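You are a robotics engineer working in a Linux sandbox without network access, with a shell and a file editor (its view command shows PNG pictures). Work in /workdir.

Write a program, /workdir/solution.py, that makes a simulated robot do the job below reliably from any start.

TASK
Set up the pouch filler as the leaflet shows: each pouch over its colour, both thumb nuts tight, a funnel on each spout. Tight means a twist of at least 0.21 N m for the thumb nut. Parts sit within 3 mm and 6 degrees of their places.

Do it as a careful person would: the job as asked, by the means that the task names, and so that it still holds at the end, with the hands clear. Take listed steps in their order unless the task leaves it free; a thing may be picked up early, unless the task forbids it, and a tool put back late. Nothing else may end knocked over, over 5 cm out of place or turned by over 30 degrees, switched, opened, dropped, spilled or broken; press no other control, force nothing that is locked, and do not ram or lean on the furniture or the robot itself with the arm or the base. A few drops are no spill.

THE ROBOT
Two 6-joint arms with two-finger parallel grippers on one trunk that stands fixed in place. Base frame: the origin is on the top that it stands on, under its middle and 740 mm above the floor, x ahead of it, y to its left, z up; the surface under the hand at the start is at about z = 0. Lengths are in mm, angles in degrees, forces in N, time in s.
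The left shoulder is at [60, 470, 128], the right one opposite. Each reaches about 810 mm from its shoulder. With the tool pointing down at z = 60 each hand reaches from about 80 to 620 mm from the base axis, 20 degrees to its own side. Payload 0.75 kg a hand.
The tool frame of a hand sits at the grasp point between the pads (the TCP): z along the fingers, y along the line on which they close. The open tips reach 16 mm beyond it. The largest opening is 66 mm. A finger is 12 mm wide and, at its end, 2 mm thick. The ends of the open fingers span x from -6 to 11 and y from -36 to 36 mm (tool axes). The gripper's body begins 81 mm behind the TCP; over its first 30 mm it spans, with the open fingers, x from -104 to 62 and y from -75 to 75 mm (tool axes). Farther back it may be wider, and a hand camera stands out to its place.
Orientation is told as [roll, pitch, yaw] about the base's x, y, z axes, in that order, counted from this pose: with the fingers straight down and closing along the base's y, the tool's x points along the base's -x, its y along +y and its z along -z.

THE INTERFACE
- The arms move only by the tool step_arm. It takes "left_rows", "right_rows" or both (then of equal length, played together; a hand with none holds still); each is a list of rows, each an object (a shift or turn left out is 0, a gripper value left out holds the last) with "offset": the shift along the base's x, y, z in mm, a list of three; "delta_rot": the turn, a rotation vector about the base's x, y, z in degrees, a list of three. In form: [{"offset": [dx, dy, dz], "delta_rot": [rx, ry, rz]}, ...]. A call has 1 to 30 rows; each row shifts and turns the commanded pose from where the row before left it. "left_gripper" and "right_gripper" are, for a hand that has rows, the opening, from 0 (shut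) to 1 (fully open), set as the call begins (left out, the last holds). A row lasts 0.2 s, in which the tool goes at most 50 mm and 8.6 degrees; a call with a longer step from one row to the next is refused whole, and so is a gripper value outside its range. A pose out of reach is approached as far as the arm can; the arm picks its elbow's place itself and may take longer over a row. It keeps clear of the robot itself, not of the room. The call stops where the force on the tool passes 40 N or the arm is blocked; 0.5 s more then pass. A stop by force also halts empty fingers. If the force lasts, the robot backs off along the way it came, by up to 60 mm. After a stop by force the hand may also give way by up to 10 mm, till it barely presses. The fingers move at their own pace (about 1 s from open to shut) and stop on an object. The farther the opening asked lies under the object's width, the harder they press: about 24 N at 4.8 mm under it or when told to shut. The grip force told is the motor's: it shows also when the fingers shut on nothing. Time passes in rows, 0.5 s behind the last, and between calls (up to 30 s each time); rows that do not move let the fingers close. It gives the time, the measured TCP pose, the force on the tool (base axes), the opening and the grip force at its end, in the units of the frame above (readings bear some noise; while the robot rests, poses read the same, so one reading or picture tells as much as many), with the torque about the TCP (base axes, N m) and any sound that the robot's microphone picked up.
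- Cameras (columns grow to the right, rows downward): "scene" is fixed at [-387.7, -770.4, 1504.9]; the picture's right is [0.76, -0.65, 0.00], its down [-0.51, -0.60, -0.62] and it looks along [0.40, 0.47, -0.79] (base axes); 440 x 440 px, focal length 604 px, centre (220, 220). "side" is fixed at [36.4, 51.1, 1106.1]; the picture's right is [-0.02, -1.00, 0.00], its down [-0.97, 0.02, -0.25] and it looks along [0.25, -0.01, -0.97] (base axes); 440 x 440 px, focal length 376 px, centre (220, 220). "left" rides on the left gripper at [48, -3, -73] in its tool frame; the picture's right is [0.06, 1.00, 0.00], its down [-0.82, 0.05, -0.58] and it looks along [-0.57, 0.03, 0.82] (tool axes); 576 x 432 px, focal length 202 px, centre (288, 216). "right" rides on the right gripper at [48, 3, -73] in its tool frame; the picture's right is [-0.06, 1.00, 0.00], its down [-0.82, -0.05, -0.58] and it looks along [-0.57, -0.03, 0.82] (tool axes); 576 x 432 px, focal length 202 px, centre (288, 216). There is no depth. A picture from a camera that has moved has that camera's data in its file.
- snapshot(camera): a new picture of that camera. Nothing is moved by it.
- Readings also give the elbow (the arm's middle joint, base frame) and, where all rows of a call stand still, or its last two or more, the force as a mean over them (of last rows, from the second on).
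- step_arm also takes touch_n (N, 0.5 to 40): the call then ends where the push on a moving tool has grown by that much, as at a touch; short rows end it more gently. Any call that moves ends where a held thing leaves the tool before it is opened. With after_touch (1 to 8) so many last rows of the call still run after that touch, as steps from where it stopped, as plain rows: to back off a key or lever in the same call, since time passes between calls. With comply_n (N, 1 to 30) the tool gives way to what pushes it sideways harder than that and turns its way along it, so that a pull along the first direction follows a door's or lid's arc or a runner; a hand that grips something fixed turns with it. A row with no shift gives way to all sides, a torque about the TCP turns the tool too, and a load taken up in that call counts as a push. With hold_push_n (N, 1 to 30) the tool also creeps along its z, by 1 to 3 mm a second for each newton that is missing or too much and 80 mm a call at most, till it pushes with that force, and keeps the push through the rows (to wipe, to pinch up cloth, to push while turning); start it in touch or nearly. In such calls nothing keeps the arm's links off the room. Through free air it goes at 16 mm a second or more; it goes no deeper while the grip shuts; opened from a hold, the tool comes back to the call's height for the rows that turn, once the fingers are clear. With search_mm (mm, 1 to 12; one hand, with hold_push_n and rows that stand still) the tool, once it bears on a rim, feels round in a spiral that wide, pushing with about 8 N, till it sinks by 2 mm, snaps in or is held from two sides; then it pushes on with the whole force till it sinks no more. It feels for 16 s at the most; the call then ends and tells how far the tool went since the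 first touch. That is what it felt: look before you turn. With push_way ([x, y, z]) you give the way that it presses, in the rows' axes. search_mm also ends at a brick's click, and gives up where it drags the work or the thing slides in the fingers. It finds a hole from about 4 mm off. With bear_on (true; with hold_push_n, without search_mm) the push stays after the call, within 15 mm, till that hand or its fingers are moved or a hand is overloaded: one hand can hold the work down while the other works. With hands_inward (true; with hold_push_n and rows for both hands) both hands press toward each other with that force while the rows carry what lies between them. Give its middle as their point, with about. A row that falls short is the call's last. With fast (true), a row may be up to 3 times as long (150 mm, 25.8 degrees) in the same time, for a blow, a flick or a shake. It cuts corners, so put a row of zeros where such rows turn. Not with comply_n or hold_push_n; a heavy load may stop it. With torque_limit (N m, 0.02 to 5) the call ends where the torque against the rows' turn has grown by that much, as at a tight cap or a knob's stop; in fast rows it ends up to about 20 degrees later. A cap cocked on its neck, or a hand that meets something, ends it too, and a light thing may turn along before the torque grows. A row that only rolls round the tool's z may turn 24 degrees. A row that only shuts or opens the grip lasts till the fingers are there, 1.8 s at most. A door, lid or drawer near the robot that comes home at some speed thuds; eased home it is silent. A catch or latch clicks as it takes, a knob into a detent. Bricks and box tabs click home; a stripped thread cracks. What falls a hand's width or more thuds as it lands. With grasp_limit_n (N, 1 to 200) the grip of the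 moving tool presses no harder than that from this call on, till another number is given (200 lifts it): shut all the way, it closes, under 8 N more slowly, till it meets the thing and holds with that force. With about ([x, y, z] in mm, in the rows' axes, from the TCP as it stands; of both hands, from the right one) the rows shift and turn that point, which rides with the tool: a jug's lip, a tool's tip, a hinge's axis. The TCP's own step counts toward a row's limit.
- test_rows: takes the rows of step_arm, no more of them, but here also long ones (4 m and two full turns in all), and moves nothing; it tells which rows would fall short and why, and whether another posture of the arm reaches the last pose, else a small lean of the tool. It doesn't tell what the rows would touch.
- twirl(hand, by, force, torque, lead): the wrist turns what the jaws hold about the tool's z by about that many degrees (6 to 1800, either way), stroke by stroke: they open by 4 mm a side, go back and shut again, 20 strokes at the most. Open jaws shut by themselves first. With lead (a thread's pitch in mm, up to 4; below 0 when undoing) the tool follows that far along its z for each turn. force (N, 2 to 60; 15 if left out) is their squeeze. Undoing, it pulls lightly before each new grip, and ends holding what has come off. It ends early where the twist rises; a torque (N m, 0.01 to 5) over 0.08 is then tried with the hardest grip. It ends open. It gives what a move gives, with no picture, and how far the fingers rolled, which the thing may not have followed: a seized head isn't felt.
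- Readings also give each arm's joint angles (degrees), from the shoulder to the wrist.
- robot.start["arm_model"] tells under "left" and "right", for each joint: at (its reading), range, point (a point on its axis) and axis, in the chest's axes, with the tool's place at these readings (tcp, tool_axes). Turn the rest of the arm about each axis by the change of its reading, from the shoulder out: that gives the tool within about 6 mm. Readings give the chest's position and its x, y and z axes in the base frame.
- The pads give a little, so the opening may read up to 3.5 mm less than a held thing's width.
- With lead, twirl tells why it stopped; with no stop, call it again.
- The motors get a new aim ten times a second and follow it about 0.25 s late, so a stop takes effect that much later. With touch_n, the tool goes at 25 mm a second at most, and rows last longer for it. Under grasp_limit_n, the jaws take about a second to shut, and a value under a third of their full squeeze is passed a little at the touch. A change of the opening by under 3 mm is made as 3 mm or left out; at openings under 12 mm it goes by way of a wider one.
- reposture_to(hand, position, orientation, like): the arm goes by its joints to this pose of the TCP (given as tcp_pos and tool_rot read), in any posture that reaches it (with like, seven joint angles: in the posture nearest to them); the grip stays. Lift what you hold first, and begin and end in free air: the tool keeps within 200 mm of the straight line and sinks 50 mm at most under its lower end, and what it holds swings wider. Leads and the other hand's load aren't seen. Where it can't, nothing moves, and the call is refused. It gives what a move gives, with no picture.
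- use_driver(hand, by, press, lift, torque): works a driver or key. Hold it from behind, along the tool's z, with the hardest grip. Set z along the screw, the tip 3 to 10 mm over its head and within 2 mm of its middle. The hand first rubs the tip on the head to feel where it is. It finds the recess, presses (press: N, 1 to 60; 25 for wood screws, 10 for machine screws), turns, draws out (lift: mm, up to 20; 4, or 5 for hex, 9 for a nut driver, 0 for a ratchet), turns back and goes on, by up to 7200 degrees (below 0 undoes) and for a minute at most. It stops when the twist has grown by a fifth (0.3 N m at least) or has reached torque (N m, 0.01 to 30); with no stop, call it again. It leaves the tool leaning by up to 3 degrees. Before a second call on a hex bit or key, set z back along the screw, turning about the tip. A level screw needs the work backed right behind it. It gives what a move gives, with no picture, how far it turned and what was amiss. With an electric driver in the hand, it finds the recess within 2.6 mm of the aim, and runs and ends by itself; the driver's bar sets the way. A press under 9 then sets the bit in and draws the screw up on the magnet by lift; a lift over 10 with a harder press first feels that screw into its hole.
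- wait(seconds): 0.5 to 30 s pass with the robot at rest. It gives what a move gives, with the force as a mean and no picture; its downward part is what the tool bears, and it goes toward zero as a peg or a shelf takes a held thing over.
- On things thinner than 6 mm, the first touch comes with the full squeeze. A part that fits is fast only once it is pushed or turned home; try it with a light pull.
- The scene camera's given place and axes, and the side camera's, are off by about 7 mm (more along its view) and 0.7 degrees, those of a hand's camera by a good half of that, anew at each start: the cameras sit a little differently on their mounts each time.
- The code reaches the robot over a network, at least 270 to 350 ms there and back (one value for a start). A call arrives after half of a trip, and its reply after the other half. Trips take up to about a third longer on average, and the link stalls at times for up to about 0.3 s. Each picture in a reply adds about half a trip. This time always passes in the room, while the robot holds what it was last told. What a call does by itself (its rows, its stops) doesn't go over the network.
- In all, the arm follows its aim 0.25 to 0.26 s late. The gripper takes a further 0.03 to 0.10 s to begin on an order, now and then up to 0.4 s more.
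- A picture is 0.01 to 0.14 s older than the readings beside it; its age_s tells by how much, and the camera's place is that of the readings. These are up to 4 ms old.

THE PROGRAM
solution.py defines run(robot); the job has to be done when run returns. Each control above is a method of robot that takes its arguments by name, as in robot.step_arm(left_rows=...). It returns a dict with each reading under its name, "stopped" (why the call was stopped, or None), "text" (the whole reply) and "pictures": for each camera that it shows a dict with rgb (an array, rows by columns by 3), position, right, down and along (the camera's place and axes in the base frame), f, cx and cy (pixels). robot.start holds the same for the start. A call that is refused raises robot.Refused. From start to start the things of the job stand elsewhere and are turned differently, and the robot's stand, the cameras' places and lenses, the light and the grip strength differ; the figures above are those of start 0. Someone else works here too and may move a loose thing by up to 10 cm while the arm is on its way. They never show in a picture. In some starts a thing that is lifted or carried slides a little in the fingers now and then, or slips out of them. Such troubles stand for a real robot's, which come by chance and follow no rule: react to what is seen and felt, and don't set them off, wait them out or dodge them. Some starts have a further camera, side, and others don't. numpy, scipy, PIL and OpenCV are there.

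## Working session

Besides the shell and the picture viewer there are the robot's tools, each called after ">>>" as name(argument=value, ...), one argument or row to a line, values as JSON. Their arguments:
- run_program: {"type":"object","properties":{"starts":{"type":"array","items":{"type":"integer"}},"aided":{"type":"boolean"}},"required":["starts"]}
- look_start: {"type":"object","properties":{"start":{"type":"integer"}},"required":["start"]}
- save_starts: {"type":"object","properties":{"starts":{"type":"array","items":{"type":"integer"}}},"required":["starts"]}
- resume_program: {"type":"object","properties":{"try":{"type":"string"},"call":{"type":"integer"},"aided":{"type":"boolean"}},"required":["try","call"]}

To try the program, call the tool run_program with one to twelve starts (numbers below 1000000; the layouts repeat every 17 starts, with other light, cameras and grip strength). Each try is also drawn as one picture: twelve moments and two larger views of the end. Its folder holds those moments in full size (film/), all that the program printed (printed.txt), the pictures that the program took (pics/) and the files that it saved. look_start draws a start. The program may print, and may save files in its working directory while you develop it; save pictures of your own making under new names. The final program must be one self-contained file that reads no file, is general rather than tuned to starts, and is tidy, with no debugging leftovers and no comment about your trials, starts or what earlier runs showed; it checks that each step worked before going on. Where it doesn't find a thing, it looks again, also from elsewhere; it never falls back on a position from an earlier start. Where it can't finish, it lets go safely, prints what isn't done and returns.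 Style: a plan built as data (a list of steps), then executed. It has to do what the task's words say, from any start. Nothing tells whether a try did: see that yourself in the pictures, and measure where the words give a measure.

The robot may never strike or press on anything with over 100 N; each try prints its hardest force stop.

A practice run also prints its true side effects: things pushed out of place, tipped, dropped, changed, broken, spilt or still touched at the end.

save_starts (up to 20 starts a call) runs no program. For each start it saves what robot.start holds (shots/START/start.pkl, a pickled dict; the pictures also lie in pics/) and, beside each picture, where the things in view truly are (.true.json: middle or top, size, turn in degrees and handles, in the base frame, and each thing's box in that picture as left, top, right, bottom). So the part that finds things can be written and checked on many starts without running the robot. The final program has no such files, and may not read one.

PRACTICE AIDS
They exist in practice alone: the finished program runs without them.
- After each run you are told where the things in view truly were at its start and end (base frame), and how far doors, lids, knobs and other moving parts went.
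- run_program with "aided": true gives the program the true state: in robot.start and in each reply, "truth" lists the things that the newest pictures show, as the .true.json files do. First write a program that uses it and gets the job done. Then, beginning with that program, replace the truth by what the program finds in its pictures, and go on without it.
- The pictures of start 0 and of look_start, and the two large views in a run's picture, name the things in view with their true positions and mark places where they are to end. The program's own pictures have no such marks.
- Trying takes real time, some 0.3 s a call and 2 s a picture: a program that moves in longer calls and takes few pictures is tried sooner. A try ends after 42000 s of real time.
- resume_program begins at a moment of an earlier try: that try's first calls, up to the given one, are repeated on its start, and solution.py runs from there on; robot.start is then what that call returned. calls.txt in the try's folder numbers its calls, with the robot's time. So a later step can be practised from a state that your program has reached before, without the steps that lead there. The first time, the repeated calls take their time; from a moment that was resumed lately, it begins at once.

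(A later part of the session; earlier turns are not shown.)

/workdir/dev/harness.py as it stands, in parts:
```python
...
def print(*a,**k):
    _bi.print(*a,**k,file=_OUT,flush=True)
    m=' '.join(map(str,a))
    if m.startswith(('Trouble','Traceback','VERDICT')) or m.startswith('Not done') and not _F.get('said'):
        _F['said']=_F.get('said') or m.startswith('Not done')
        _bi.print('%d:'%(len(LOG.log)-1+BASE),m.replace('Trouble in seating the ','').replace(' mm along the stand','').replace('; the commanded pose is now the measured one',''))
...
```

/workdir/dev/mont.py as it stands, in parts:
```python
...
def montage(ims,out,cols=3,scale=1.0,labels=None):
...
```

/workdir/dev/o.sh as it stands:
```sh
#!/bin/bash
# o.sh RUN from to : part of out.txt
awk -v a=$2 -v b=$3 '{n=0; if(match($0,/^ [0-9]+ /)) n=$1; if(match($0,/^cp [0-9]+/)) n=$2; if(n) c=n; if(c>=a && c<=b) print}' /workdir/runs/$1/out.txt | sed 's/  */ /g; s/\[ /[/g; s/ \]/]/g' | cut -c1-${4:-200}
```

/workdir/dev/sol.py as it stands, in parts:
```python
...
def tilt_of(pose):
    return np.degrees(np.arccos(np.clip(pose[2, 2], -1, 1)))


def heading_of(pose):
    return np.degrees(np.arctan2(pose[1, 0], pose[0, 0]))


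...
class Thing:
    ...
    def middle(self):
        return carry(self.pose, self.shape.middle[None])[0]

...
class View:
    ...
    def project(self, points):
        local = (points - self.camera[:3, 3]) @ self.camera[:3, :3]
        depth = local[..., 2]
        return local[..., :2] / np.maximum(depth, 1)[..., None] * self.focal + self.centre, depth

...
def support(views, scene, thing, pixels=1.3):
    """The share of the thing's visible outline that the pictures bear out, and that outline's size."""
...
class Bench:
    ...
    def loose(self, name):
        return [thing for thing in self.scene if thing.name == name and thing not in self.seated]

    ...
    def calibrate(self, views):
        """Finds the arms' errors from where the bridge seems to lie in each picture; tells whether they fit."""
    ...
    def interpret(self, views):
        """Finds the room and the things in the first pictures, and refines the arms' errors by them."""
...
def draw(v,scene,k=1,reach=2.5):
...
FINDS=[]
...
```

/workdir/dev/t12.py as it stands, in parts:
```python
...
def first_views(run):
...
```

```bash
cd /workdir/dev; cat src/c_vision.py; cat t7.py lg.py tm.py
```

```text
# ------------------------------------------------------------------------- pictures

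def soft(values):
    return 1 / (1 + np.exp(-np.clip(values, -20, 20)))


def log_colours(rgb):
    """Brightness, and hue along magenta-green and along red-blue."""
    image = cv2.GaussianBlur(rgb.astype(np.float32), (0, 0), 0.7)
    red, green, blue = np.moveaxis(np.log(image + 8), -1, 0)
    return image.mean(2), red + blue - 2 * green, red - blue


def table_tone(pictures):
    """The table's brightness and hues to one camera: the commonest bright, greenish colour."""
    pixels = np.concatenate([np.stack(log_colours(p["rgb"]), -1)[:170:3, ::3].reshape(-1, 3)
                             for p in pictures])
    pixels = pixels[(pixels[:, 0] > 60) & (abs(pixels[:, 2]) < 0.6)]
    near = pixels[:, 1] < np.percentile(pixels[:, 1], 50)
    for _ in range(4):
        tone = np.median(pixels[near], 0)
        near = (abs(pixels[:, 1] - tone[1]) < 0.05) & (abs(pixels[:, 2] - tone[2]) < 0.15)
    return tone


def sample(image, pixels):
    maps = pixels.astype(np.float32)
    return cv2.remap(image, maps[..., 0], maps[..., 1], cv2.INTER_LINEAR,
                     borderMode=cv2.BORDER_REPLICATE)


class View:
    """A hand camera's picture, sorted into colours, and where the camera was."""

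    SPREAD = np.array([0.4, 0.4, 0.4, 0.08, 0.08, 0.08])

    def __init__(self, arm, picture, opening):
        self.arm, self.spread = arm, self.SPREAD
        self.joints = arm.solve(read_camera(picture) @ inv(arm.given_mount))
        self.focal, self.centre = picture["f"], np.array([picture["cx"], picture["cy"]]) - 0.5
        self.size = np.array(picture["rgb"].shape[1::-1])
        self.fingers = [Thing("finger", FINGERS[sign], shift(y=sign * opening / 2), arm)
                        for sign in FINGERS]
        grey, magenta, red = log_colours(picture["rgb"])
        magenta, red = magenta - arm.tone[1], red - arm.tone[2]
        table = soft((0.09 - abs(magenta)) / 0.02) * soft((0.25 - abs(red)) / 0.04)
        lit = (table > 0.8) & (grey > 40)
        light = grey / (np.percentile(grey[lit], 60) if lit.sum() > 3000 else arm.tone[0])
        dark = soft((0.34 - light) / 0.025)
        colours = {"table": table * (1 - dark),
                   "pale": soft((magenta - 0.08) / 0.018) * soft((0.33 - abs(red)) / 0.04) * (1 - dark),
                   "dark": dark * soft((0.5 - abs(red)) / 0.06) * soft((magenta + 0.3) / 0.06),
                   "blue": soft((-red - 0.6) / 0.08), "brass": soft((red - 0.7) / 0.08),
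                   "kale": soft((-magenta - 0.24) / 0.05),
                   "carrot": soft((red - 0.62) / 0.07) * soft((magenta + 0.15) / 0.05) * (1 - dark)}
        colours["white"] = colours["pale"] * soft((light - 0.87) / 0.03)
        colours["lit table"] = table * soft((light - 0.82) / 0.03)
        self.colours = {name: (255 * share).astype(np.uint8) for name, share in colours.items()}
        self.image = np.dstack([picture["rgb"], 128 + np.clip(magenta, -0.5, 0.5) * grey]).astype(np.uint8)
        self.locate(np.zeros(6))

    def locate(self, error):
        """Puts the hand this far from where the readings and the arm's errors put it."""
        self.error, self.frames = error, self.arm.true_frames(self.joints)
        self.tool = nudged(self.frames[-1], error)
        self.camera = self.tool @ self.arm.mount

    def pose_of(self, thing):
        return self.tool @ thing.pose if thing.bearer else thing.pose

    def project(self, points):
        local = (points - self.camera[:3, 3]) @ self.camera[:3, :3]
        depth = local[..., 2]
        return local[..., :2] / np.maximum(depth, 1)[..., None] * self.focal + self.centre, depth

    def open_area(self, things=()):
        """A mask of the picture's part that neither the gripper nor these things cover."""
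        mask = np.full(self.size[::-1], 255, np.uint8)
        for thing in [*self.fingers, *things]:
            for piece in thing.shape.pieces:
                pixels, depth = self.project(carry(self.pose_of(thing), piece))
                if thing.bearer or depth.min() > 10:
                    cv2.fillConvexPoly(mask, cv2.convexHull(pixels.astype(np.int32)), 0)
        mask[-25:] = 0
        return cv2.erode(mask, np.ones((9, 9)))

    def share(self, colour, pixels):
        return sample(self.colours[colour], pixels) / 255

    def outline(self, thing, others):
        """The thing's edge samples that stand out in this picture, and their outward normals."""
        pose, eye, shape = self.pose_of(thing), self.camera[:3, 3], thing.shape
        points, stretch = carry(pose, shape.samples[:, 0]), shape.samples[:, 1] @ pose[:3, :3].T
        faces = np.moveaxis(shape.samples[:, 2:] @ inv(pose[:3, :3]), 1, 0)
        facing = [((eye - points) * face).sum(1) > 0 for face in faces]
        pixels, depth = self.project(points)
        shown = (facing[0] != facing[1]) & (depth > 15)
        shown &= (pixels > 4).all(1) & (pixels < self.size - (5, 25)).all(1)
        index = np.flatnonzero(shown)
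        for other in [thing] + [t for t in self.fingers + others if t is not thing]:
            if len(index) and other.bearer in (None, self.arm):
                back = inv(self.pose_of(other))
                local_eye, local = carry(back, eye[None])[0], carry(back, points[index])
                miss = norm(np.cross(unit(local - local_eye), other.shape.middle - local_eye), axis=1)
                if other is thing:
                    hidden = shape.hides(local_eye, local, -0.05, shape.colours[index])
                    index = index[~hidden | shape.in_hole[index]]
                elif miss.min() < other.shape.radius + 2:
                    index = index[~other.shape.hides(local_eye, local, 1.5, shape.colours[index])]
        points, pixels = points[index], pixels[index]
        along = (self.project(points + stretch[index] / 100)[0] - pixels) * 100
        normals = unit(along[:, ::-1] * (-1, 1))
        outward = faces[0][index] + faces[1][index]
        normals *= np.sign(((self.project(points + outward / 100)[0] - pixels) * normals).sum(1))[:, None]
        return points, pixels, normals, np.minimum(norm(along, axis=1) / 5, 1), shape.colours[index]

    def match(self, thing, others, reach):
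        """Looks for the thing's outline within reach pixels of where it is expected."""
        points, pixels, normals, weights, colours = self.outline(thing, others)
        if not len(points):
            return None
        steps = np.arange(-np.ceil(reach) - 4.5, np.ceil(reach) + 2.6, 0.5)
        lines = pixels[:, None] + steps[:, None] * normals[:, None]
        own = np.zeros(lines.shape[:2])
        for colour in set(colours):
            own[colours == colour] = self.share(colour, lines[colours == colour])
        values = sample(self.image, lines).astype(float)
        slope = np.pad(norm(values[:, 2:] - values[:, :-2], axis=2), ((0, 0), (1, 1)))
        inside = np.maximum.reduce([own[:, :-14], own[:, 4:-10], own[:, 6:-8]])
        border = np.pad(inside * (1 - own[:, 14:]), ((0, 0), (9, 5)))
        best = np.argmax(slope * border * np.exp(-0.5 * (steps / reach)**2), 1).clip(5, len(steps) - 6)
        rows, around = np.arange(len(best)), np.arange(-3, 4)
        peak = slope[rows[:, None], best[:, None] + around]
        peak = np.maximum(peak - peak.max(1, keepdims=True) / 2, 1e-9)
        offsets = steps[best] + (peak @ around) / peak.sum(1) / 2
        found = (border[rows, best] > 0.4) & (slope[rows, best] > 5)
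        return Match(points, pixels + normals * offsets[:, None], normals, weights, found, offsets)


Match = namedtuple("Match", "points pixels normals weights found offsets")


# ---------------------------------------------------------- fitting poses to pictures

def twists(axes, origin):
    """How points move, as (shift at the base origin, turn), under shifts along and turns about axes."""
    turns = np.radians(axes.T)
    return np.block([[axes, np.cross(origin, turns).T], [np.zeros((3, 3)), turns.T]])


def camera_twists(view):
    """The camera's motion under each of its arm's errors."""
    axes = np.radians([f[:3, axis] * sign for f, axis, sign
                       in zip(view.frames, (Z, Y, Y, X, Y, X), view.arm.signs)])
    joints = np.c_[np.cross([f[:3, 3] for f in view.frames[:6]], axes), axes].T
    return np.c_[joints, np.eye(6, 3), twists(view.tool[:3, :3], view.camera[:3, 3])]


def adjust(views, scene, spreads, reaches, fixed=(), arms=(), steady=False, offset=0.0):
    """Moves things, views and arm errors till the outlines lie on the pictures' edges.

    spreads tells how far each free thing may be off, along and about its pivot's axes, and
    the search begins offset spreads away. The fixed things only serve to locate the
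    cameras, which steady keeps where they are.
    """
    spreads = {**spreads, **{view: view.spread for view in views if not steady},
               **{arm: arm.SPREAD for arm in arms}}
    ends = np.cumsum([len(spread) for spread in spreads.values()])
    where = {owner: np.arange(end - len(spreads[owner]), end) for owner, end in zip(spreads, ends)}
    stiffness = np.concatenate(list(spreads.values())).astype(float)**-2
    guesses = {thing: (thing.pivot, thing.pose) for thing in spreads if isinstance(thing, Thing)}

    def place_things():
        for free, (pivot, guess) in guesses.items():
            free.pose = pivot @ nudged(np.eye(4), free.error) @ inv(pivot) @ guess

    for thing in guesses:
        thing.error = offset * spreads[thing]
    place_things()
    for reach in reaches:
        matches = []
        for view in views:
            for thing in [*guesses, *fixed, *(view.fingers if view.arm in arms else ())]:
                match = view.match(thing, scene, reach) if thing.bearer in (None, view.arm) else None
                if match and match.found.any():
                    match = Match(*[column[match.found] for column in match])
                    matches.append((view, thing, carry(inv(view.pose_of(thing)), match.points), match))
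        for scale in (reach / 2, reach / 4, reach / 6):
            normal = np.diag(stiffness)
            slope = stiffness * np.concatenate([owner.error for owner in spreads])
            for view, thing, local, match in matches:
                pose = view.pose_of(thing)
                points = carry(pose, local)
                pixels, depth = view.project(points)
                misses = ((pixels - match.pixels) * match.normals).sum(1)
                pull = np.c_[match.normals * view.focal, -((pixels - view.centre) * match.normals).sum(1)]
                pull = pull @ view.camera[:3, :3].T / depth[:, None]
                parts = {}
                if thing in where:
                    pivot = (view.tool if thing.bearer else np.eye(4)) @ guesses[thing][0]
                    parts[thing] = twists(pivot[:3, :3], pivot[:3, 3] + pivot[:3, :3] @ thing.error[:3])
                if view.arm in where:
                    parts[view.arm] = -camera_twists(view) * (np.arange(15) >= 9 * bool(thing.bearer))
                if view in where and not thing.bearer:
                    parts[view] = -twists(np.eye(3), view.tool[:3, 3])
                if parts:
                    index = np.concatenate([where[owner] for owner in parts])
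                    rows = np.c_[pull, np.cross(points, pull)] @ np.hstack(list(parts.values()))
                    noise = max(scale, 0.4 * thing.shape.rough)
                    weighted = rows.T * match.weights / (noise**2 + misses**2)
                    normal[np.ix_(index, index)] += weighted @ rows
                    slope[index] += weighted @ misses
            step = np.linalg.solve(normal, -slope)
            for owner in spreads:
                owner.error = owner.error + step[where[owner]]
            place_things()
            for view in () if steady else views:
                view.locate(view.error)


def support(views, scene, thing, pixels=1.3):
    """The share of the thing's visible outline that the pictures bear out, and that outline's size."""
    met = seen = 0.0
    for view in views:
        match = view.match(thing, scene, pixels + 0.2 + thing.shape.rough)
        if match:
            near = np.maximum(thing.shape.rough * view.focal / view.project(match.points)[1], pixels)
            met += match.weights[match.found & (abs(match.offsets) < near)].sum()
            seen += match.weights.sum()
    return met / (seen + 1), seen


def refit(views, scene, thing, spread, good=0.7, tries=16):
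    """Fits one thing from ever other first guesses till its support is good; gives the best support."""
    guess, random, results = thing.pose, np.random.default_rng(0), []
    for attempt in range(tries):
        thing.pose = guess
        adjust(views, scene, {thing: spread}, (12, 7, 4, 2.5), steady=True,
               offset=random.uniform(-2, 2, 6) * (attempt > 0))
        share, size = support(views, scene, thing)
        results.append((share - 0.01 * norm(thing.error / spread), size, thing.pose))
        if share > good or size < 5 and not attempt:
            break
    share, size, thing.pose = max(results, key=lambda result: result[0])
    return share, size


def follow(views, scene, thing, spread, enough, gain):
    """Moves a thing that has too little support, if another pose has clearly more; tells whether."""
    before, kept = thing.pose, support(views, scene, thing)[0]
    if kept < enough:
        share, size = refit(views, scene, thing, spread, max(enough, kept + gain) + 0.05)
        if share < kept + gain or size < 8:
            thing.pose = before
        print("   follow %s %.2f>%.2f" % (thing.name, kept, share), thing.error.round(1) if thing.pose is not before else "kept")  #D
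    return thing.pose is not before
from lg import *
import glob
def bench_at(run,n):
    L=log_of(run)
    class R: start=L[0][2]
    b=Bench(R); f=max((f for f in glob.glob(f'/workdir/runs/{run}/cp*.pkl') if int(f.split('cp')[-1][:-4])<=n),key=lambda f:int(f.split('cp')[-1][:-4]))
    restore(b,f); return b,L
def views_in(b,L,a,z,run):
    A={x.hand:x for x in b.arms}
    return [View(A[c],p,r[c+'_gripper_width'] if c+'_gripper_width' in r else 66) for i,c,p,r in pics(L,run) if a<=i<=z]
if __name__=='__main__':
  for run,n,z,slot in (('018_start0',477,533,0),('018_start3',278,335,1)):
    b,L=bench_at(run,n); V=views_in(b,L,n,z,run); print(len(V))
    tgt=b.stand.pose@shift(SLOTS_X[slot],0,55)@spin(Z,90)
    T=[t for t in L[z-2][2].get('truth') or L[z-3][2]['truth'] if 'carrot' in t['name']]; print([(t['centre'],t['tilt'],t['yaw']) for t in T],sol.GAUGE)
    t=min(b.loose('carrot'),key=lambda t:abs(t.pose[1,3]-(-37 if slot==0 else -314))); b.forget(t)
    t0=time.time(); P=tumbles(V,b.scene,t.shape,tgt); print(time.time()-t0)
    F=find(V,b.scene,'carrot',t.shape,1,P); print(time.time()-t0)
    for m,x in sol.FINDS[:14]: print('%.0f'%m,x.middle.round(),'%.0f %.0f'%(tilt_of(x.pose),heading_of(x.pose)),np.round(support(V,b.scene,x),2))
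    print(len(sol.FINDS))
import pickle,sys,time,os
os.system('/workdir/dev/mk.sh -')
from sol import *
import sol
from mont import montage
np.set_printoptions(precision=2,suppress=True,linewidth=170)
def log_of(run): return pickle.load(open(f'/workdir/runs/{run}/log.pkl','rb'))
def pics(log,run=None):
    P=[(i,k['camera'],r['pictures'][k['camera']],r) for i,(n,k,r) in enumerate(log) if n=='snapshot']
    if P and 'rgb' not in P[0][2]:
        import glob
        F=sorted((f for f in glob.glob(f'/workdir/runs/{run}/pics/*.png') if not f.split('/')[-1].startswith('000')),key=lambda f:int(f.split('/')[-1].split('_')[0]))
        assert len(F)==len(P),(len(F),len(P))
        P=[(i,c,Lazy(p,f),r) for (i,c,p,r),f in zip(P,F)]
    return P
class Lazy(dict):
    def __init__(s,p,f): super().__init__(p); s.f=f
    def __missing__(s,k): return cv2.imread(s.f)[...,::-1].copy()
import sys,glob,cv2
from mont import montage
run=sys.argv[1]; F=sorted(glob.glob(f'/workdir/runs/{run}/t*.jpg'))
ns=[int(x) for x in sys.argv[2].split(',')]
F=[f for f in F if int(f.split('/t')[-1].split('_')[0]) in ns]
box=eval(sys.argv[3]) if len(sys.argv)>3 else (0,0,576,432); sc=float(sys.argv[4]) if len(sys.argv)>4 else .5
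montage([cv2.imread(f)[2*box[1]:2*box[3],2*box[0]:2*box[2],::-1] for f in F],'/workdir/v/a.png',min(3,len(F)),sc,[f.split('/')[-1] for f in F])
```

```bash
cd /workdir/dev; ./o.sh 023_start58 740 1000 | head -70; echo ======; ./o.sh 023_start60 880 1500 | cut -c1-260 | head -90
```

```text
 742 measure stand s0.98/48 e[0. 0. -1.6] y0.4 t0.1/0 nut s0.81/24 e[-1.3 -0.7 0.8] y0.0 t1.0/0 slip [1.3 0.9 0.1 -0.1 0.4 -0.]
 result [0.6 -0.6 1.6 0.4 0.8 15.7]
cp 743 RELAY nut right 2.9 [430. -334.] [444. -309.] lean 50>0 tilt 50>0
 748 approach nut s0.76/24 e[-0.4 2.5 -0.8] y0.0 t50.8/0 slip [0.4 -0.4 -0.5 -0. -0. -0.]
 750 approach nut s0.68/26 e[-0.8 3.4 -1.1] y0.0 t50.6/0 slip [0.1 0. 1.3 -0. -0. 0.]
 752 approach nut s0.55/27 e[-0.7 3.2 -1.2] y0.0 t50.7/0 slip [-0. 0. 0.2 0. -0. -0.]
 gripped 27.7 [-0.3 -1.2 1.1] 32.9
 follow nut 0.18>0.27 kept
 761 pick nut s0.18/16 e[1.2 1.9 -1.4] y0.0 t50.9/5 slip [0. 0. 0. 0. 0. 0.]
 follow nut 0.06>0.27 [5.2 -0. 3. -0.1 1.5 3.3]
 765 put_down nut s0.29/16 e[6.1 1. 2.1] y0.0 t3.6/51 slip [0.6 0. 0.1 0. -0. -0.]
 follow nut 0.46>0.49 kept
 775 put_down nut s0.46/27 e[1.4 1.9 -3.7] y0.0 t0.0/45 slip [0.2 -0.1 -1.4 0. -0. 0.]
cp 776 STEP nut right 2.0 [436. -307.] [361. -153.] lean 0>0 tilt 0>0
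 779 approach nut s0.66/26 e[3.5 1.6 -3.6] y0.0 t0.0/45 slip [1.2 0. -0.2 0. 0. -0.1]
 782 approach nut s0.60/27 e[2.7 1.8 -3.3] y0.0 t0.0/45 slip [0.2 -0. -1. 0. 0. 0.]
 follow nut 0.45>0.46 kept
 784 approach nut s0.45/28 e[0.9 2.1 -3.1] y0.0 t0.0/45 slip [0.1 0. -0.8 0. 0. 0.]
 gripped 27.7 [-1. 0.5 -1.4] 32.5
 follow nut 0.00>0.26 [4.1 0.1 3.6 -0.1 3.3 -1.5]
 791 pick nut s0.28/17 e[6.6 0.7 1.7] y0.0 t3.3/45 slip [1.3 0. 0.3 0. -0. -0.1]
 follow nut 0.28>0.26 kept
 795 seat stand s0.96/26 e[0. 0. -1.6] y0.4 t0.1/0 nut s0.28/17 e[2.5 4.5 3.1] y0.0 t0.3/42 slip [1.1 0.2 0.6 -0.1 -0. -0.1]
 follow nut 0.28>0.34 kept
 797 seat stand s0.97/27 e[0. 0. -1.6] y0.4 t0.1/0 nut s0.28/17 e[2.8 4.2 3.3] y0.0 t0.3/42 slip [1.4 0.4 0.2 -0. 0.1 -0.1]
 over [0.7 1.1 9.8] z4 [-0.6 -0.2 8.3] press [-1.8 -2.7 5.6] search [-3. -5.5 0.1] wiggle 0.1 end [-3. -5.2 0. -0.1 -0.4 0.4]
 follow nut 0.07>0.09 kept
 816 measure bridge s0.90/50 e[0.1 1. -0.5] y0.4 t0.1/0 nut s0.07/28 e[0.4 -299.7 11.7] y0.0 t0.3/0 slip [1.2 0.9 0.4 -0.1 0.1 -0.]
 result [0.2 0.3 5.6 -0.2 0.2 0.9]
Trouble in seating the nut at -150 mm along the stand: the nut is not in its seat
 survey nut [364. -150. 151.] 0.05/171
scene sta[359 -3] hol[448 298] fun[473 164] fun[452 440] fun[581 382] fun[107 245] nut[319 -423]T89 gauge [2.5 2.2]
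cp 903 Trouble in seating the nut at -150 mm along the stand: no way to take the nut was found
 survey carrot [359. -89. 70.] 0.54/105
scene sta[360 -3] hol[448 297] fun[473 164] fun[452 440] fun[581 382] fun[107 244] nut[319 -422]T90 gauge [2.6 2.3]
cp 958 Trouble in seating the nut at -150 mm along the stand: no way to take the nut was found
scene sta[360 -2] hol[448 298] fun[473 164] fun[452 440] fun[581 382] fun[107 244] nut[319 -422]T90 gauge [2.7 2.5]
======
 923 measure stand s0.93/44 e[1. 0. -0.9] y0.3 t0.2/0 nut s0.88/23 e[-2.1 0.1 -1.5] y0.0 t0.1/0 slip [0.8 1.2 -0.9 -0. 0.2 -0.1]
 result [0.2 0.1 -1. 0. 0.1 8.9]
cp 924 NUDGE nut right 2.9 [578. -140.] [500. -95.] lean 20>20 tilt 54>54
 930 approach nut s0.71/29 e[4.9 0.7 3.7] y0.0 t48.8/0 slip [0.2 -0.1 -2.6 -0. -0. -0.]
 933 approach nut s0.70/29 e[5.5 0.4 4.5] y0.0 t47.6/0 slip [-0.1 -0. -1.1 -0. 0. -0.]
 936 approach nut s0.79/31 e[5.8 0.3 4.9] y0.0 t46.9/0 slip [-0. -0. -0.4 -0. 0. 0.]
Trouble in seating the nut at -150 mm along the stand: the fingers did not get around the nut
scene sta[354 133] hol[442 401] nut[570 -134]T54 fun[570 396] fun[401 566] fun[103 282] fun[547 526] gauge [-1.7 4.7]
cp 998 NUDGE nut right 7.4 [538. -134.] [592. -134.] lean 40>40 tilt 54>54
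 1002 approach nut s0.79/27 e[9.8 0.9 0.4] y0.0 t59.2/0 slip [-0.5 0. 0.8 -0. 0. 0.]
 1005 approach nut s0.90/18 e[9.3 0.4 0.8] y0.0 t61.3/0 slip [0.1 0.1 -1.2 0. 0. 0.]
 follow nut 0.46>0.52 kept
 1008 approach nut s0.46/9 e[12.7 0.4 1.4] y0.0 t62.8/0 slip [-0.4 -0.2 -1.1 0. 0. 0.]
Trouble in seating the nut at -150 mm along the stand: stopped in row 6 (right hand): the force on the tool passed its limit at 40 N (the readings are from after the stop); the commanded pose is now t
 follow kale 0.47>0.56 kept
 survey kale [352. 162. 71.] 0.47/78
 survey carrot [359. 46. 71.] 0.58/99
 survey funnel [103. 282. 27.] 0.59/187
scene sta[354 133] hol[442 400] nut[587 -137]T57 fun[570 396] fun[401 566] fun[103 282] fun[547 526] gauge [-2. 4.6]
cp 1073 NUDGE nut right 8.3 [555. -137.] [609. -137.] lean 40>40 tilt 57>57
 1078 approach nut s0.84/28 e[8.4 0.4 1.6] y0.0 t60.3/0 slip [-0.2 0.1 0.3 0. 0. -0.]
 1081 approach nut s0.68/17 e[7.6 0.1 2.] y0.0 t59.0/0 slip [0.2 0.1 -1.1 0. 0. 0.]
 1084 approach nut s0.74/10 e[7.3 -0.1 2.7] y0.0 t56.0/0 slip [0.1 0. -0.4 -0. -0. 0.]
 follow kale 0.44>0.49 kept
 survey kale [352. 162. 71.] 0.44/58
 survey carrot [354. 104. 71.] 0.58/137
scene sta[354 133] hol[442 401] fun[570 396] fun[401 566] fun[103 282] fun[547 526] nut[619 -157]T75 gauge [-2. 4.6]
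VERDICT nudge nut [54. 0. 0.] [([583.0, -143.0, 10.0], 0)] [([614.0, -164.0, 10.0], 0)]
cp 1154 Trouble in seating the nut at -150 mm along the stand: no way to take the nut was found
 follow kale 0.48>0.51 kept
 survey kale [353. 162. 71.] 0.48/61
scene sta[354 133] hol[442 401] fun[569 396] fun[401 566] fun[103 282] fun[546 526] nut[619 -156]T78 gauge [-1.9 4.8]
cp 1209 Trouble in seating the nut at -150 mm along the stand: no way to take the nut was found
 follow kale 0.47>0.50 kept
 survey kale [352. 162. 71.] 0.47/82
 survey funnel [103. 282. 27.] 0.58/189
scene sta[354 133] hol[442 400] fun[570 396] fun[401 566] fun[103 282] fun[547 526] nut[619 -156]T81 gauge [-2.2 4.6]
cp 1264 Trouble in seating the nut at -150 mm along the stand: no way to take the nut was found
 follow kale 0.46>0.55 kept
 survey kale [353. 162. 71.] 0.46/75
 survey carrot [354. 104. 71.] 0.53/108
scene sta[354 133] hol[442 401] fun[570 396] fun[401 566] fun[103 282] fun[547 526] nut[618 -157]T83 gauge [-1.9 4.7]
cp 1319 NUDGE nut right 13.3 [613. -157.] [523. -157.] lean 40>40 tilt 83>83
 1325 approach nut s0.71/30 e[5.3 3. 5.7] y0.0 t77.1/0 slip [0.1 -0.2 -1.4 -0. -0. -0.]
 1327 approach nut s0.71/30 e[6.3 3.1 5.7] y0.0 t77.7/0 slip [-0.1 -0. 0.3 -0. 0. -0.]
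 1330 approach nut s0.68/30 e[7.2 3.3 4.9] y0.0 t80.5/0 slip [-0.1 -0. 0.3 0. 0. 0.]
 survey kale [353. 162. 71.] 0.51/75
scene sta[354 133] hol[442 400] fun[570 396] fun[401 566] fun[103 281] fun[547 527] nut[532 -154] gauge [-1.8 4.6]
VERDICT nudge nut [-90. 0. -9.] [([614.0, -164.0, 10.0], 0)] [([530.0, -160.0, 10.0], 0)]
cp 1402 RELAY nut right 0.5 [534. -154.] [473. -147.] lean 10>10 tilt 0>0
 1406 approach nut s0.86/27 e[4.6 1.8 0.9] y0.0 t0.0/0 slip [-0.1 0. -2.3 0. -0. 0.]
 1408 approach nut s0.79/28 e[4.6 1.4 1.1] y0.0 t0.0/0 slip [0. 0. -1.9 0. -0. -0.]
 1411 approach nut s0.84/29 e[4.6 1.3 1.2] y0.0 t0.0/0 slip [-0. 0. -1.7 -0. 0. -0.]
 gripped 28.0 [1.5 -0.7 -0.9] 20.2
 1420 pick nut s0.82/16 e[4.3 1.8 3.4] y0.0 t0.4/0 slip [0. 0. 0. 0. 0. 0.]
 1422 put_down nut s0.94/16 e[2.7 1.1 3.3] y0.0 t0.3/0 slip [-0.8 -0. -0.1 0. 0. -0.]
 1432 put_down nut s0.97/28 e[2.9 1.1 -0.2] y0.0 t0.0/0 slip [-0.4 0.1 -2.6 0. -0. 0.1]
cp 1433 RELAY nut right 0.0 [472. -149.] [472. -148.] lean 0>0 tilt 0>0
 1437 approach nut s0.77/26 e[4.4 -0.3 0.] y0.0 t0.0/0 slip [-0.2 0.1 -1.9 -0. 0. 0.]
 1440 approach nut s0.76/27 e[4.8 -0.4 0.2] y0.0 t0.0/0 slip [-0. 0. -1.9 -0. -0. -0.]
 1442 approach nut s0.76/28 e[4.9 -0.5 0.3] y0.0 t0.0/0 slip [-0. 0. -1.8 -0. -0. 0.]
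 gripped 28.0 [-0.2 0.6 0.4] 20.6
 follow nut 0.18>0.87 [-2.2 0. 0.6 0. -0.1 -0.]
 1451 pick nut s0.88/16 e[4.4 -0.2 2.3] y0.0 t0.3/0 slip [0. 0. 0. 0. 0. 0.]
 1453 put_down nut s0.88/16 e[2.5 -0.2 2.8] y0.0 t0.3/0 slip [-0. -0. 0.2 0. -0. -0.]
 1463 put_down nut s0.97/27 e[2.3 -0. -0.1] y0.0 t0.0/0 slip [0.1 0.1 -2.8 0. -0. -0.]
cp 1464 RELAY nut right 0.0 [472. -148.] [472. -148.] lean 0>0 tilt 0>0
 1468 approach nut s0.72/26 e[4.4 -0.6 0.] y0.0 t0.0/0 slip [-0.2 0.1 -2.1 -0. 0. 0.]
 1471 approach nut s0.74/27 e[4.5 -0.5 0.2] y0.0 t0.0/0 slip [-0. -0. -2.2 -0. 0. -0.]
 1474 approach nut s0.76/28 e[4.6 -0.8 0.4] y0.0 t0.0/0 slip [-0. 0. -1.9 -0. -0. 0.]
 gripped 28.0 [-0.6 -0.5 -2.4] 19.9
 follow nut 0.35>0.88 [-1.5 -0. -0.1 0. 0.3 0.5]
 1482 pick nut s0.88/16 e[4.8 -0.3 2.5] y0.0 t0.5/0 slip [0. 0. 0. 0. 0. 0.]
 1484 put_down nut s0.88/16 e[4.6 -0.6 2.4] y0.0 t0.3/0 slip [0. 0. 0. 0. 0. 0.]
 1494 put_down nut s0.74/27 e[4.5 0.2 -0.2] y0.0 t0.0/0 slip [-0.2 0.2 -2.3 -0. 0. 0.]
cp 1495 RELAY nut right 0.0 [474. -150.] [472. -148.] lean 0>0 tilt 0>0
 1498 approach nut s0.96/26 e[2.7 1.3 0.] y0.0 t0.0/0 slip [-0.3 -0.1 -2.3 0.1 0. 0.1]
```

```bash
cd /workdir/dev; grep -n "^scene\|^cp\|Trouble\|INJ" ../runs/023_start58/out.txt | cut -c1-260 | head -40; echo; grep -n "^scene\|^cp\|Trouble\|INJ" ../runs/023_start60/out.txt | cut -c1-260 | head -40; echo;  grep -n "^scene\|^cp\|Trouble\|INJ" ../runs/023_start62/out.txt | cut -c1-260 | head -14
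```

```text
1:scene bri[201  24] sta[360  -3] rac[299 329] hol[448 298] kal[ 315 -311] kal[ 469 -240] car[ 339 -380] car[ 143 -246] nut[476  76] nut[ 438 -335]T49 fun[473 164] fun[452 440] fun[581 382] fun[107 244] gauge [2.8 2.1]
3:cp 53 RELAY nut left 3.5 [476.  73.] [150. 142.] lean 5>5 tilt 0>0
8:Trouble in seating the rack at +0 mm along the stand: INJECTED drop of nut at [476.  76.  55.]
9:scene bri[201  24] sta[360  -3] rac[299 329] hol[447 298] kal[ 315 -311] kal[ 469 -241] car[ 339 -380] car[ 143 -246] nut[ 438 -336]T49 fun[473 164] fun[452 440] fun[581 382] fun[107 245] nut[477  77] gauge [2.7 2.3]
10:cp 149 RELAY nut left 3.5 [476.  77.] [152. 108.] lean 1>0 tilt 1>0
17:Trouble in seating the rack at +0 mm along the stand: INJECTED drop of nut at [185.  82.  47.]
18:scene bri[202  24] sta[360  -3] rac[299 329] hol[448 297] kal[ 315 -311] kal[ 469 -241] car[ 339 -380] car[ 143 -246] nut[ 438 -335]T49 fun[473 164] fun[452 440] fun[581 382] fun[107 244] nut[ 74 131]T45 gauge [2.8 2.1]
19:cp 252 RELAY nut left 5.5 [ 72. 129.] [ 80. 144.] lean 15>60 tilt 46>0
28:cp 285 STEP rack left 1.2 [301. 329.] [361.  -3.] lean 10>10 tilt 0>0
41:cp 327 STEP rack left 2.1 [356.  -2.] [356.  -3.] lean 2>0 tilt 2>0
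48:Trouble in seating the rack at +0 mm along the stand: INJECTED drop of rack at [359.  -3.  55.]
49:scene bri[202  24] sta[360  -3] hol[448 299] kal[ 315 -311] kal[ 469 -240] car[ 339 -381] car[ 143 -246] nut[ 438 -336]T49 fun[473 164] fun[452 440] fun[581 382] fun[107 245] nut[ 87 142] rac[360  -3] gauge [3.1 2.3]
50:cp 427 cp 427 STEP kale right 1.1 [ 466. -241.] [359.  80.] lean 30>30 tilt 0>0
61:cp 465 STEP kale right 0.3 [ 315. -310.] [360.  25.] lean 20>20 tilt 0>0
72:cp 506 STEP carrot right 0.1 [ 144. -247.] [361. -30.] lean 10>10 tilt 0>0
83:cp 546 STEP carrot right 0.2 [ 339. -382.] [361. -87.] lean 10>10 tilt 0>0
94:cp 589 cp 589 STEP bridge right 0.4 [202.  24.] [360.  -2.] lean 15>15 tilt 0>0
106:cp 628 STEP nut left 2.1 [ 87. 142.] [359. 147.] lean 0>0 tilt 0>0
118:cp 669 TIGHTEN left
126:cp 743 RELAY nut right 2.9 [ 430. -334.] [ 444. -309.] lean 50>0 tilt 50>0
137:cp 776 STEP nut right 2.0 [ 436. -307.] [ 361. -153.] lean 0>0 tilt 0>0
153:Trouble in seating the nut at -150 mm along the stand: the nut is not in its seat
155:scene sta[359  -3] hol[448 298] fun[473 164] fun[452 440] fun[581 382] fun[107 245] nut[ 319 -423]T89 gauge [2.5 2.2]
156:cp 903 Trouble in seating the nut at -150 mm along the stand: no way to take the nut was found
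158:scene sta[360  -3] hol[448 297] fun[473 164] fun[452 440] fun[581 382] fun[107 244] nut[ 319 -422]T90 gauge [2.6 2.3]
159:cp 958 Trouble in seating the nut at -150 mm along the stand: no way to take the nut was found
160:scene sta[360  -2] hol[448 298] fun[473 164] fun[452 440] fun[581 382] fun[107 244] nut[ 319 -422]T90 gauge [2.7 2.5]
161:cp 1013 Trouble in seating the nut at -150 mm along the stand: no way to take the nut was found
162:scene sta[360  -2] hol[448 300] fun[473 164] fun[452 440] fun[581 382] fun[107 244] nut[ 319 -422]T89 gauge [2.6 2.5]
163:cp 1068 Trouble in seating the nut at -150 mm along the stand: no way to take the nut was found
165:scene sta[360  -3] hol[448 298] fun[473 164] fun[452 440] fun[581 382] fun[107 245] nut[ 319 -422]T90 gauge [2.5 2.4]
166:cp 1123 Trouble in seating the nut at -150 mm along the stand: no way to take the nut was found
167:scene sta[360  -3] hol[448 298] fun[473 164] fun[452 440] fun[581 382] fun[107 245] nut[ 319 -423]T89 gauge [2.5 2.3]

1:scene bri[204  46] sta[355 132] rac[283 468] hol[442 401] kal[ 212 -210] kal[ 471 -224] car[ 455 -141] car[ 337 -233] nut[478  -1] nut[ 569 -135]T53 fun[570 396] fun[401 566] fun[103 282] fun[547 527] gauge [-2.3  4.4]
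3:cp 53 RELAY nut left 3.3 [478.  -1.] [503. 172.] lean 20>20 tilt 0>0
7:Trouble in seating the rack at +0 mm along the stand: the nut is no longer where it was seen
9:scene bri[204  46] sta[354 133] rac[283 468] hol[442 401] kal[ 212 -210] kal[ 471 -224] car[ 455 -141] car[ 337 -233] nut[ 570 -135]T53 fun[570 396] fun[401 566] fun[103 282] fun[547 527] nut[467  89] gauge [-2.5  4.6]
10:cp 135 RELAY nut left 2.2 [470.  88.] [507. 172.] lean 3>5 tilt 2>0
17:Trouble in seating the rack at +0 mm along the stand: INJECTED drop of nut at [503. 171.   9.]
21:scene bri[204  46] sta[354 132] rac[283 469] hol[442 401] kal[ 212 -211] kal[ 471 -224] car[ 455 -141] car[ 337 -233] nut[ 570 -135]T52 fun[569 396] fun[401 566] fun[103 282] fun[547 527] nut[472 173] gauge [-2.6  4.5]
22:cp 223 STEP rack left 1.1 [287. 469.] [358. 133.] lean 0>0 tilt 0>0
28:Trouble in seating the rack at +0 mm along the stand: INJECTED drop of rack at [277. 455. 172.]
29:scene bri[204  46] sta[354 133] hol[442 401] kal[ 212 -210] kal[ 471 -224] car[ 455 -140] car[ 337 -233] nut[ 570 -135]T53 fun[570 396] fun[401 566] fun[103 282] fun[547 526] nut[472 173] rac[295 450] gauge [-2.5  4.7]
30:cp 308 STEP rack left 1.1 [299. 450.] [358. 133.] lean 0>0 tilt 0>0
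41:cp 347 STEP kale left 2.5 [ 212. -203.] [350. 211.] lean 50>50 tilt 0>0
52:cp 389 STEP kale left 0.1 [353. 218.] [351. 220.] lean 10>10 tilt 0>0
60:Trouble in seating the kale at +86 mm along the stand: INJECTED drop of kale at [350. 219.  51.]
61:scene bri[204  46] sta[354 133] hol[442 401] kal[ 471 -224] car[ 455 -141] car[ 337 -233] nut[ 570 -135]T54 fun[569 396] fun[401 566] fun[103 282] fun[547 526] nut[472 173] kal[352 217] gauge [-2.6  4.6]
62:cp 490 STEP kale left 0.1 [353. 215.] [350. 220.] lean 10>10 tilt 0>0
73:cp 527 STEP kale right 4.8 [ 471. -231.] [352. 154.] lean 50>50 tilt 0>0
84:cp 575 STEP kale left 0.1 [355. 161.] [353. 163.] lean 10>10 tilt 0>0
95:cp 612 STEP carrot right 4.2 [ 457. -145.] [355.  99.] lean 40>40 tilt 0>0
106:cp 654 STEP carrot right 1.1 [ 335. -232.] [358.  44.] lean 30>30 tilt 0>0
117:cp 698 STEP carrot left 0.1 [356.  44.] [358.  46.] lean 10>10 tilt 0>0
128:cp 737 STEP bridge left 0.4 [204.  47.] [354. 134.] lean 10>10 tilt 0>0
141:cp 776 RELAY nut left 3.2 [474. 174.] [503. 269.] lean 25>25 tilt 0>0
150:cp 809 STEP nut left 2.0 [505. 268.] [348. 283.] lean 0>0 tilt 0>0
161:cp 849 TIGHTEN left
169:cp 924 NUDGE nut right 2.9 [ 578. -140.] [500. -95.] lean 20>20 tilt 54>54
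173:Trouble in seating the nut at -150 mm along the stand: the fingers did not get around the nut
174:scene sta[354 133] hol[442 401] nut[ 570 -134]T54 fun[570 396] fun[401 566] fun[103 282] fun[547 526] gauge [-1.7  4.7]
175:cp 998 NUDGE nut right 7.4 [ 538. -134.] [ 592. -134.] lean 40>40 tilt 54>54
180:Trouble in seating the nut at -150 mm along the stand: stopped in row 6 (right hand): the force on the tool passed its limit at 40 N (the readings are from after the stop); the commanded pose is now the measured one
185:scene sta[354 133] hol[442 400] nut[ 587 -137]T57 fun[570 396] fun[401 566] fun[103 282] fun[547 526] gauge [-2.   4.6]
186:cp 1073 NUDGE nut right 8.3 [ 555. -137.] [ 609. -137.] lean 40>40 tilt 57>57
193:scene sta[354 133] hol[442 401] fun[570 396] fun[401 566] fun[103 282] fun[547 526] nut[ 619 -157]T75 gauge [-2.   4.6]
195:cp 1154 Trouble in seating the nut at -150 mm along the stand: no way to take the nut was found
198:scene sta[354 133] hol[442 401] fun[569 396] fun[401 566] fun[103 282] fun[546 526] nut[ 619 -156]T78 gauge [-1.9  4.8]
199:cp 1209 Trouble in seating the nut at -150 mm along the stand: no way to take the nut was found
203:scene sta[354 133] hol[442 400] fun[570 396] fun[401 566] fun[103 282] fun[547 526] nut[ 619 -156]T81 gauge [-2.2  4.6]
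204:cp 1264 Trouble in seating the nut at -150 mm along the stand: no way to take the nut was found
208:scene sta[354 133] hol[442 401] fun[570 396] fun[401 566] fun[103 282] fun[547 526] nut[ 618 -157]T83 gauge [-1.9  4.7]
209:cp 1319 NUDGE nut right 13.3 [ 613. -157.] [ 523. -157.] lean 40>40 tilt 83>83

1:scene bri[238 -12] sta[377 -11] rac[202 280] hol[448 294] kal[ 330 -261] kal[ 125 -130] car[ 440 -295] car[ 110 -344] nut[494 142] nut[136  75] fun[405 253] fun[418 430] fun[631 287] fun[327 458] gauge [-1.5 -0.6]
3:cp 53 STEP rack left 1.4 [202. 280.] [376. -11.] lean 20>20 tilt 0>0
17:cp 95 STEP kale right 1.2 [ 121. -132.] [371.  70.] lean 40>40 tilt 0>0
23:Trouble in seating the kale at +86 mm along the stand: INJECTED drop of kale at [ 129. -126.   58.]
24:scene bri[238 -12] sta[376 -10] hol[448 294] kal[ 330 -261] car[ 440 -295] car[ 110 -344] nut[494 142] nut[136  75] fun[405 252] fun[418 429] fun[632 287] fun[327 458] kal[  83 -276]T98 gauge [-1.6 -0.3]
25:cp 190 NUDGE kale right 1.1 [ 137. -302.] [  51. -252.] lean 40>40 tilt 98>98
29:Trouble in seating the kale at +86 mm along the stand: no free way was found for the left arm
30:Trouble in seating the kale at +86 mm along the stand: no free way was found for the left arm
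31:Trouble in seating the kale at +86 mm along the stand: no free way was found for the left arm
32:Trouble in seating the kale at +86 mm along the stand: no free way was found for the left arm
33:Trouble in seating the kale at +86 mm along the stand: no free way was found for the left arm
34:Trouble in seating the kale at +86 mm along the stand: no free way was found for the left arm
35:Trouble in seating the kale at +86 mm along the stand: no free way was found for the left arm
36:Trouble in seating the kale at +86 mm along the stand: no free way was found for the left arm
```

```bash
cd /workdir/dev; cat t12.py; cat mont.py; cat calls.py
```

```text
from lg import *
def first_views(run):
    L=log_of(run)
    class R: start=L[0][2]
    b=Bench(R); P=pics(L,run)[:24]; V=[]
    for a in b.arms:
        Q=[p for i,c,p,r in P if c==a.hand]; a.tone=table_tone(Q); V+=[View(a,p,66) for p in Q]
    T={}
    for e in L[:P[-1][0]+1]:
        if isinstance(e[2],dict):
            for t in e[2].get('truth') or []: T[t['name'],tuple(np.round(np.array(t['centre'])/20))]=t
    return b,V,list(T.values())
if __name__=='__main__':
  for run in sys.argv[1:]:
    b,V,T=first_views(run); tb=[t for t in T if 'bridge' in t['name']][0]; print(run,tb['centre'],tb['yaw'])
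    for W in V,V[:12],V[12:]:
        g=guesses(W,BRIDGE,True,1,-1)[0]; print('  guess',g[:2,3].round(),heading_of(g).round())
    for a,W in zip(b.arms,(V[:12],V[12:])):
        print('  views',[guesses([v],BRIDGE,True,1,-1)[0][:2,3].round().astype(int).tolist() for v in W])
import sys,pickle,numpy as np,cv2
def montage(ims,out,cols=3,scale=1.0,labels=None):
    ims=[cv2.resize(np.ascontiguousarray(i),None,fx=scale,fy=scale,interpolation=cv2.INTER_CUBIC if scale>=1 else cv2.INTER_AREA) for i in ims]
    H=max(i.shape[0] for i in ims);W=max(i.shape[1] for i in ims)
    M=np.zeros((H*((len(ims)+cols-1)//cols),W*cols,3),np.uint8)
    for k,i in enumerate(ims):
        i=i.copy()
        cv2.putText(i,str(labels[k] if labels else k),(4,14),0,0.5,(255,0,0),1)
        M[k//cols*H:k//cols*H+i.shape[0],k%cols*W:k%cols*W+i.shape[1]]=i
    cv2.imwrite(out,M[...,::-1])
if __name__=='__main__':
    log,shots=pickle.load(open(sys.argv[1]+'/log.pkl','rb'))
    idx=eval(sys.argv[2]) if len(sys.argv)>2 else range(len(shots))
    rows=int(sys.argv[3]) if len(sys.argv)>3 else 432
    montage([shots[i]['rgb'][:rows] for i in idx],'/workdir/v/a.png',labels=[f"{i} {shots[i]['tag']}" for i in idx])
from lg import *
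L=log_of(sys.argv[1]); a,b=int(sys.argv[2]),int(sys.argv[3])
for i,(n,k,r) in list(enumerate(L))[a:b]:
    if isinstance(r,str): print(i,n,'REFUSED',r); continue
    h=k.get('hand') or ('left' if 'left_rows' in k else 'right')
    if n=='snapshot': print(i,'snap'); continue
    rows=k.get(h+'_rows',[]); tot=np.sum([x['offset'] for x in rows],0) if rows else ''
    ex={a:b for a,b in r.items() if not a.startswith(('left','right','chest','text','truth','pictures','time')) and b is not None}
    print(i,n[:4],h[0],len(rows),tot,{a:(round(b,2) if isinstance(b,float) else b) for a,b in k.items() if 'rows' not in a and a not in('hand','like','position','orientation') and b is not None} or '','t%.0f'%r['time'],r[h+'_tcp_pos'],r[h+'_force'],'w',r[h+'_gripper_width'],r[h+'_finger_force'],ex or '')
    if len(sys.argv)>4: print('    ',r['text'][:int(sys.argv[4])].replace('\n',' | '))
```

```bash
cd /workdir/dev; cat > t20.py <<'E'
from t12 import *
run=sys.argv[1]
b,V,T=first_views(run); b.calibrate(V)
import sol
_f=sol.find
def f(views,scene,name,*a):
    r=_f(views,scene,name,*a)
    if name=='nut':
        for m,x in sol.FINDS[:14]: print('  %.0f'%m,x.middle.round(1),'%.0f %.0f'%(tilt_of(x.pose),heading_of(x.pose)),np.round(support(views,scene,x),2))
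    return r
sol.find=f
b.interpret(V)
print([(t['centre'],t['yaw']) for t in T if 'nut' in t['name']])
ims=[]
for t in b.loose('nut'):
    print(t.middle,tilt_of(t.pose),support(V,b.scene,t))
    if tilt_of(t.pose)>5:
        for v in V:
            p,d=v.project(t.middle[None]); x,y=p[0].astype(int)
            if d[0]>0 and 30<x<546 and 30<y<400:
                ims.append(draw(v,b.scene,5)[5*(y-30):5*(y+30),5*(x-30):5*(x+30)])
montage(ims,'/workdir/v/a_%s.png'%run,5)
E
python t20.py 023_start58 & python t20.py 023_start60 > /tmp/o60; wait; cat /tmp/o60
```

```text
  77 [475.9  75.6   7.9] 0 -14 [  0.93 162.24]
  56 [ 435.8 -335.2    8.4] 0 5 [  0.95 112.86]
  56 [ 438.2 -335.8    9.7] 54 -157 [  0.94 113.67]
  24 [475.3  78.1  11.7] 98 29 [  0.59 168.44]
[([474.0, 73.0, 10.0], 165.0), ([432.0, -337.0, 10.0], -40.0)]
[475.57  75.63   8.4 ] 0.00023278761212040683 (np.float64(0.9262282984752872), np.float64(162.49852393417504))
[ 435.81 -334.83    8.8 ] 0.0004738789848520452 (np.float64(0.948151940534782), np.float64(114.02586805888112))
  74 [478.3  -1.2  10.5] 0 16 [  0.95 147.2 ]
  60 [480.5  -1.3  12. ] 57 -146 [  0.85 150.56]
  52 [480.6  -1.8  12. ] 60 -152 [  0.79 151.44]
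  42 [475.6  -0.5  14.7] 115 120 [  0.71 158.2 ]
  41 [ 569.2 -134.6   12.3] 57 164 [  0.82 108.87]
  40 [ 567.8 -132.9   11. ] 0 8 [  0.8  113.03]
  39 [476.3  -0.8  13.7] 115 131 [  0.7  158.58]
  36 [478.8   1.1  13.2] 82 -27 [  0.7  147.94]
  35 [478.6   1.1  13.3] 80 -28 [  0.69 147.89]
  35 [ 569.5 -132.5   13.1] 66 -117 [  0.77 111.64]
  33 [478.3  -3.4  13.3] 83 163 [  0.67 145.56]
  31 [478.1  -3.4  13.2] 83 151 [  0.66 146.75]
  28 [ 566.3 -130.8   15.3] 122 86 [  0.67 126.72]
  24 [ 565.1 -133.4   14.2] 106 150 [  0.66 115.26]
[([479.0, -7.0, 10.0], 152.0), ([566.0, -140.0, 10.0], -80.0)]
[478.46  -1.17  10.38] 0.00014973203650646562 (np.float64(0.969257830344582), np.float64(146.10865655743424))
[ 569.45 -134.69   11.73] 53.296174173434274 (np.float64(0.8429169796383474), np.float64(108.90015760686245))Traceback (most recent call last):
  File "/workdir/dev/t20.py", line 22, in <module>
    montage(ims,'/workdir/v/a_%s.png'%run,5)
    ~~~~~~~^^^^^^^^^^^^^^^^^^^^^^^^^^^^^^^^^
  File "/workdir/dev/mont.py", line 4, in montage
    H=max(i.shape[0] for i in ims);W=max(i.shape[1] for i in ims)
ValueError: max() iterable argument is empty
```

```bash
cd /workdir/dev; python tm.py 023_start58 748,752,761,775,784,791 "(160,100,420,400)" 0.9
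```

```text
(no output)
```

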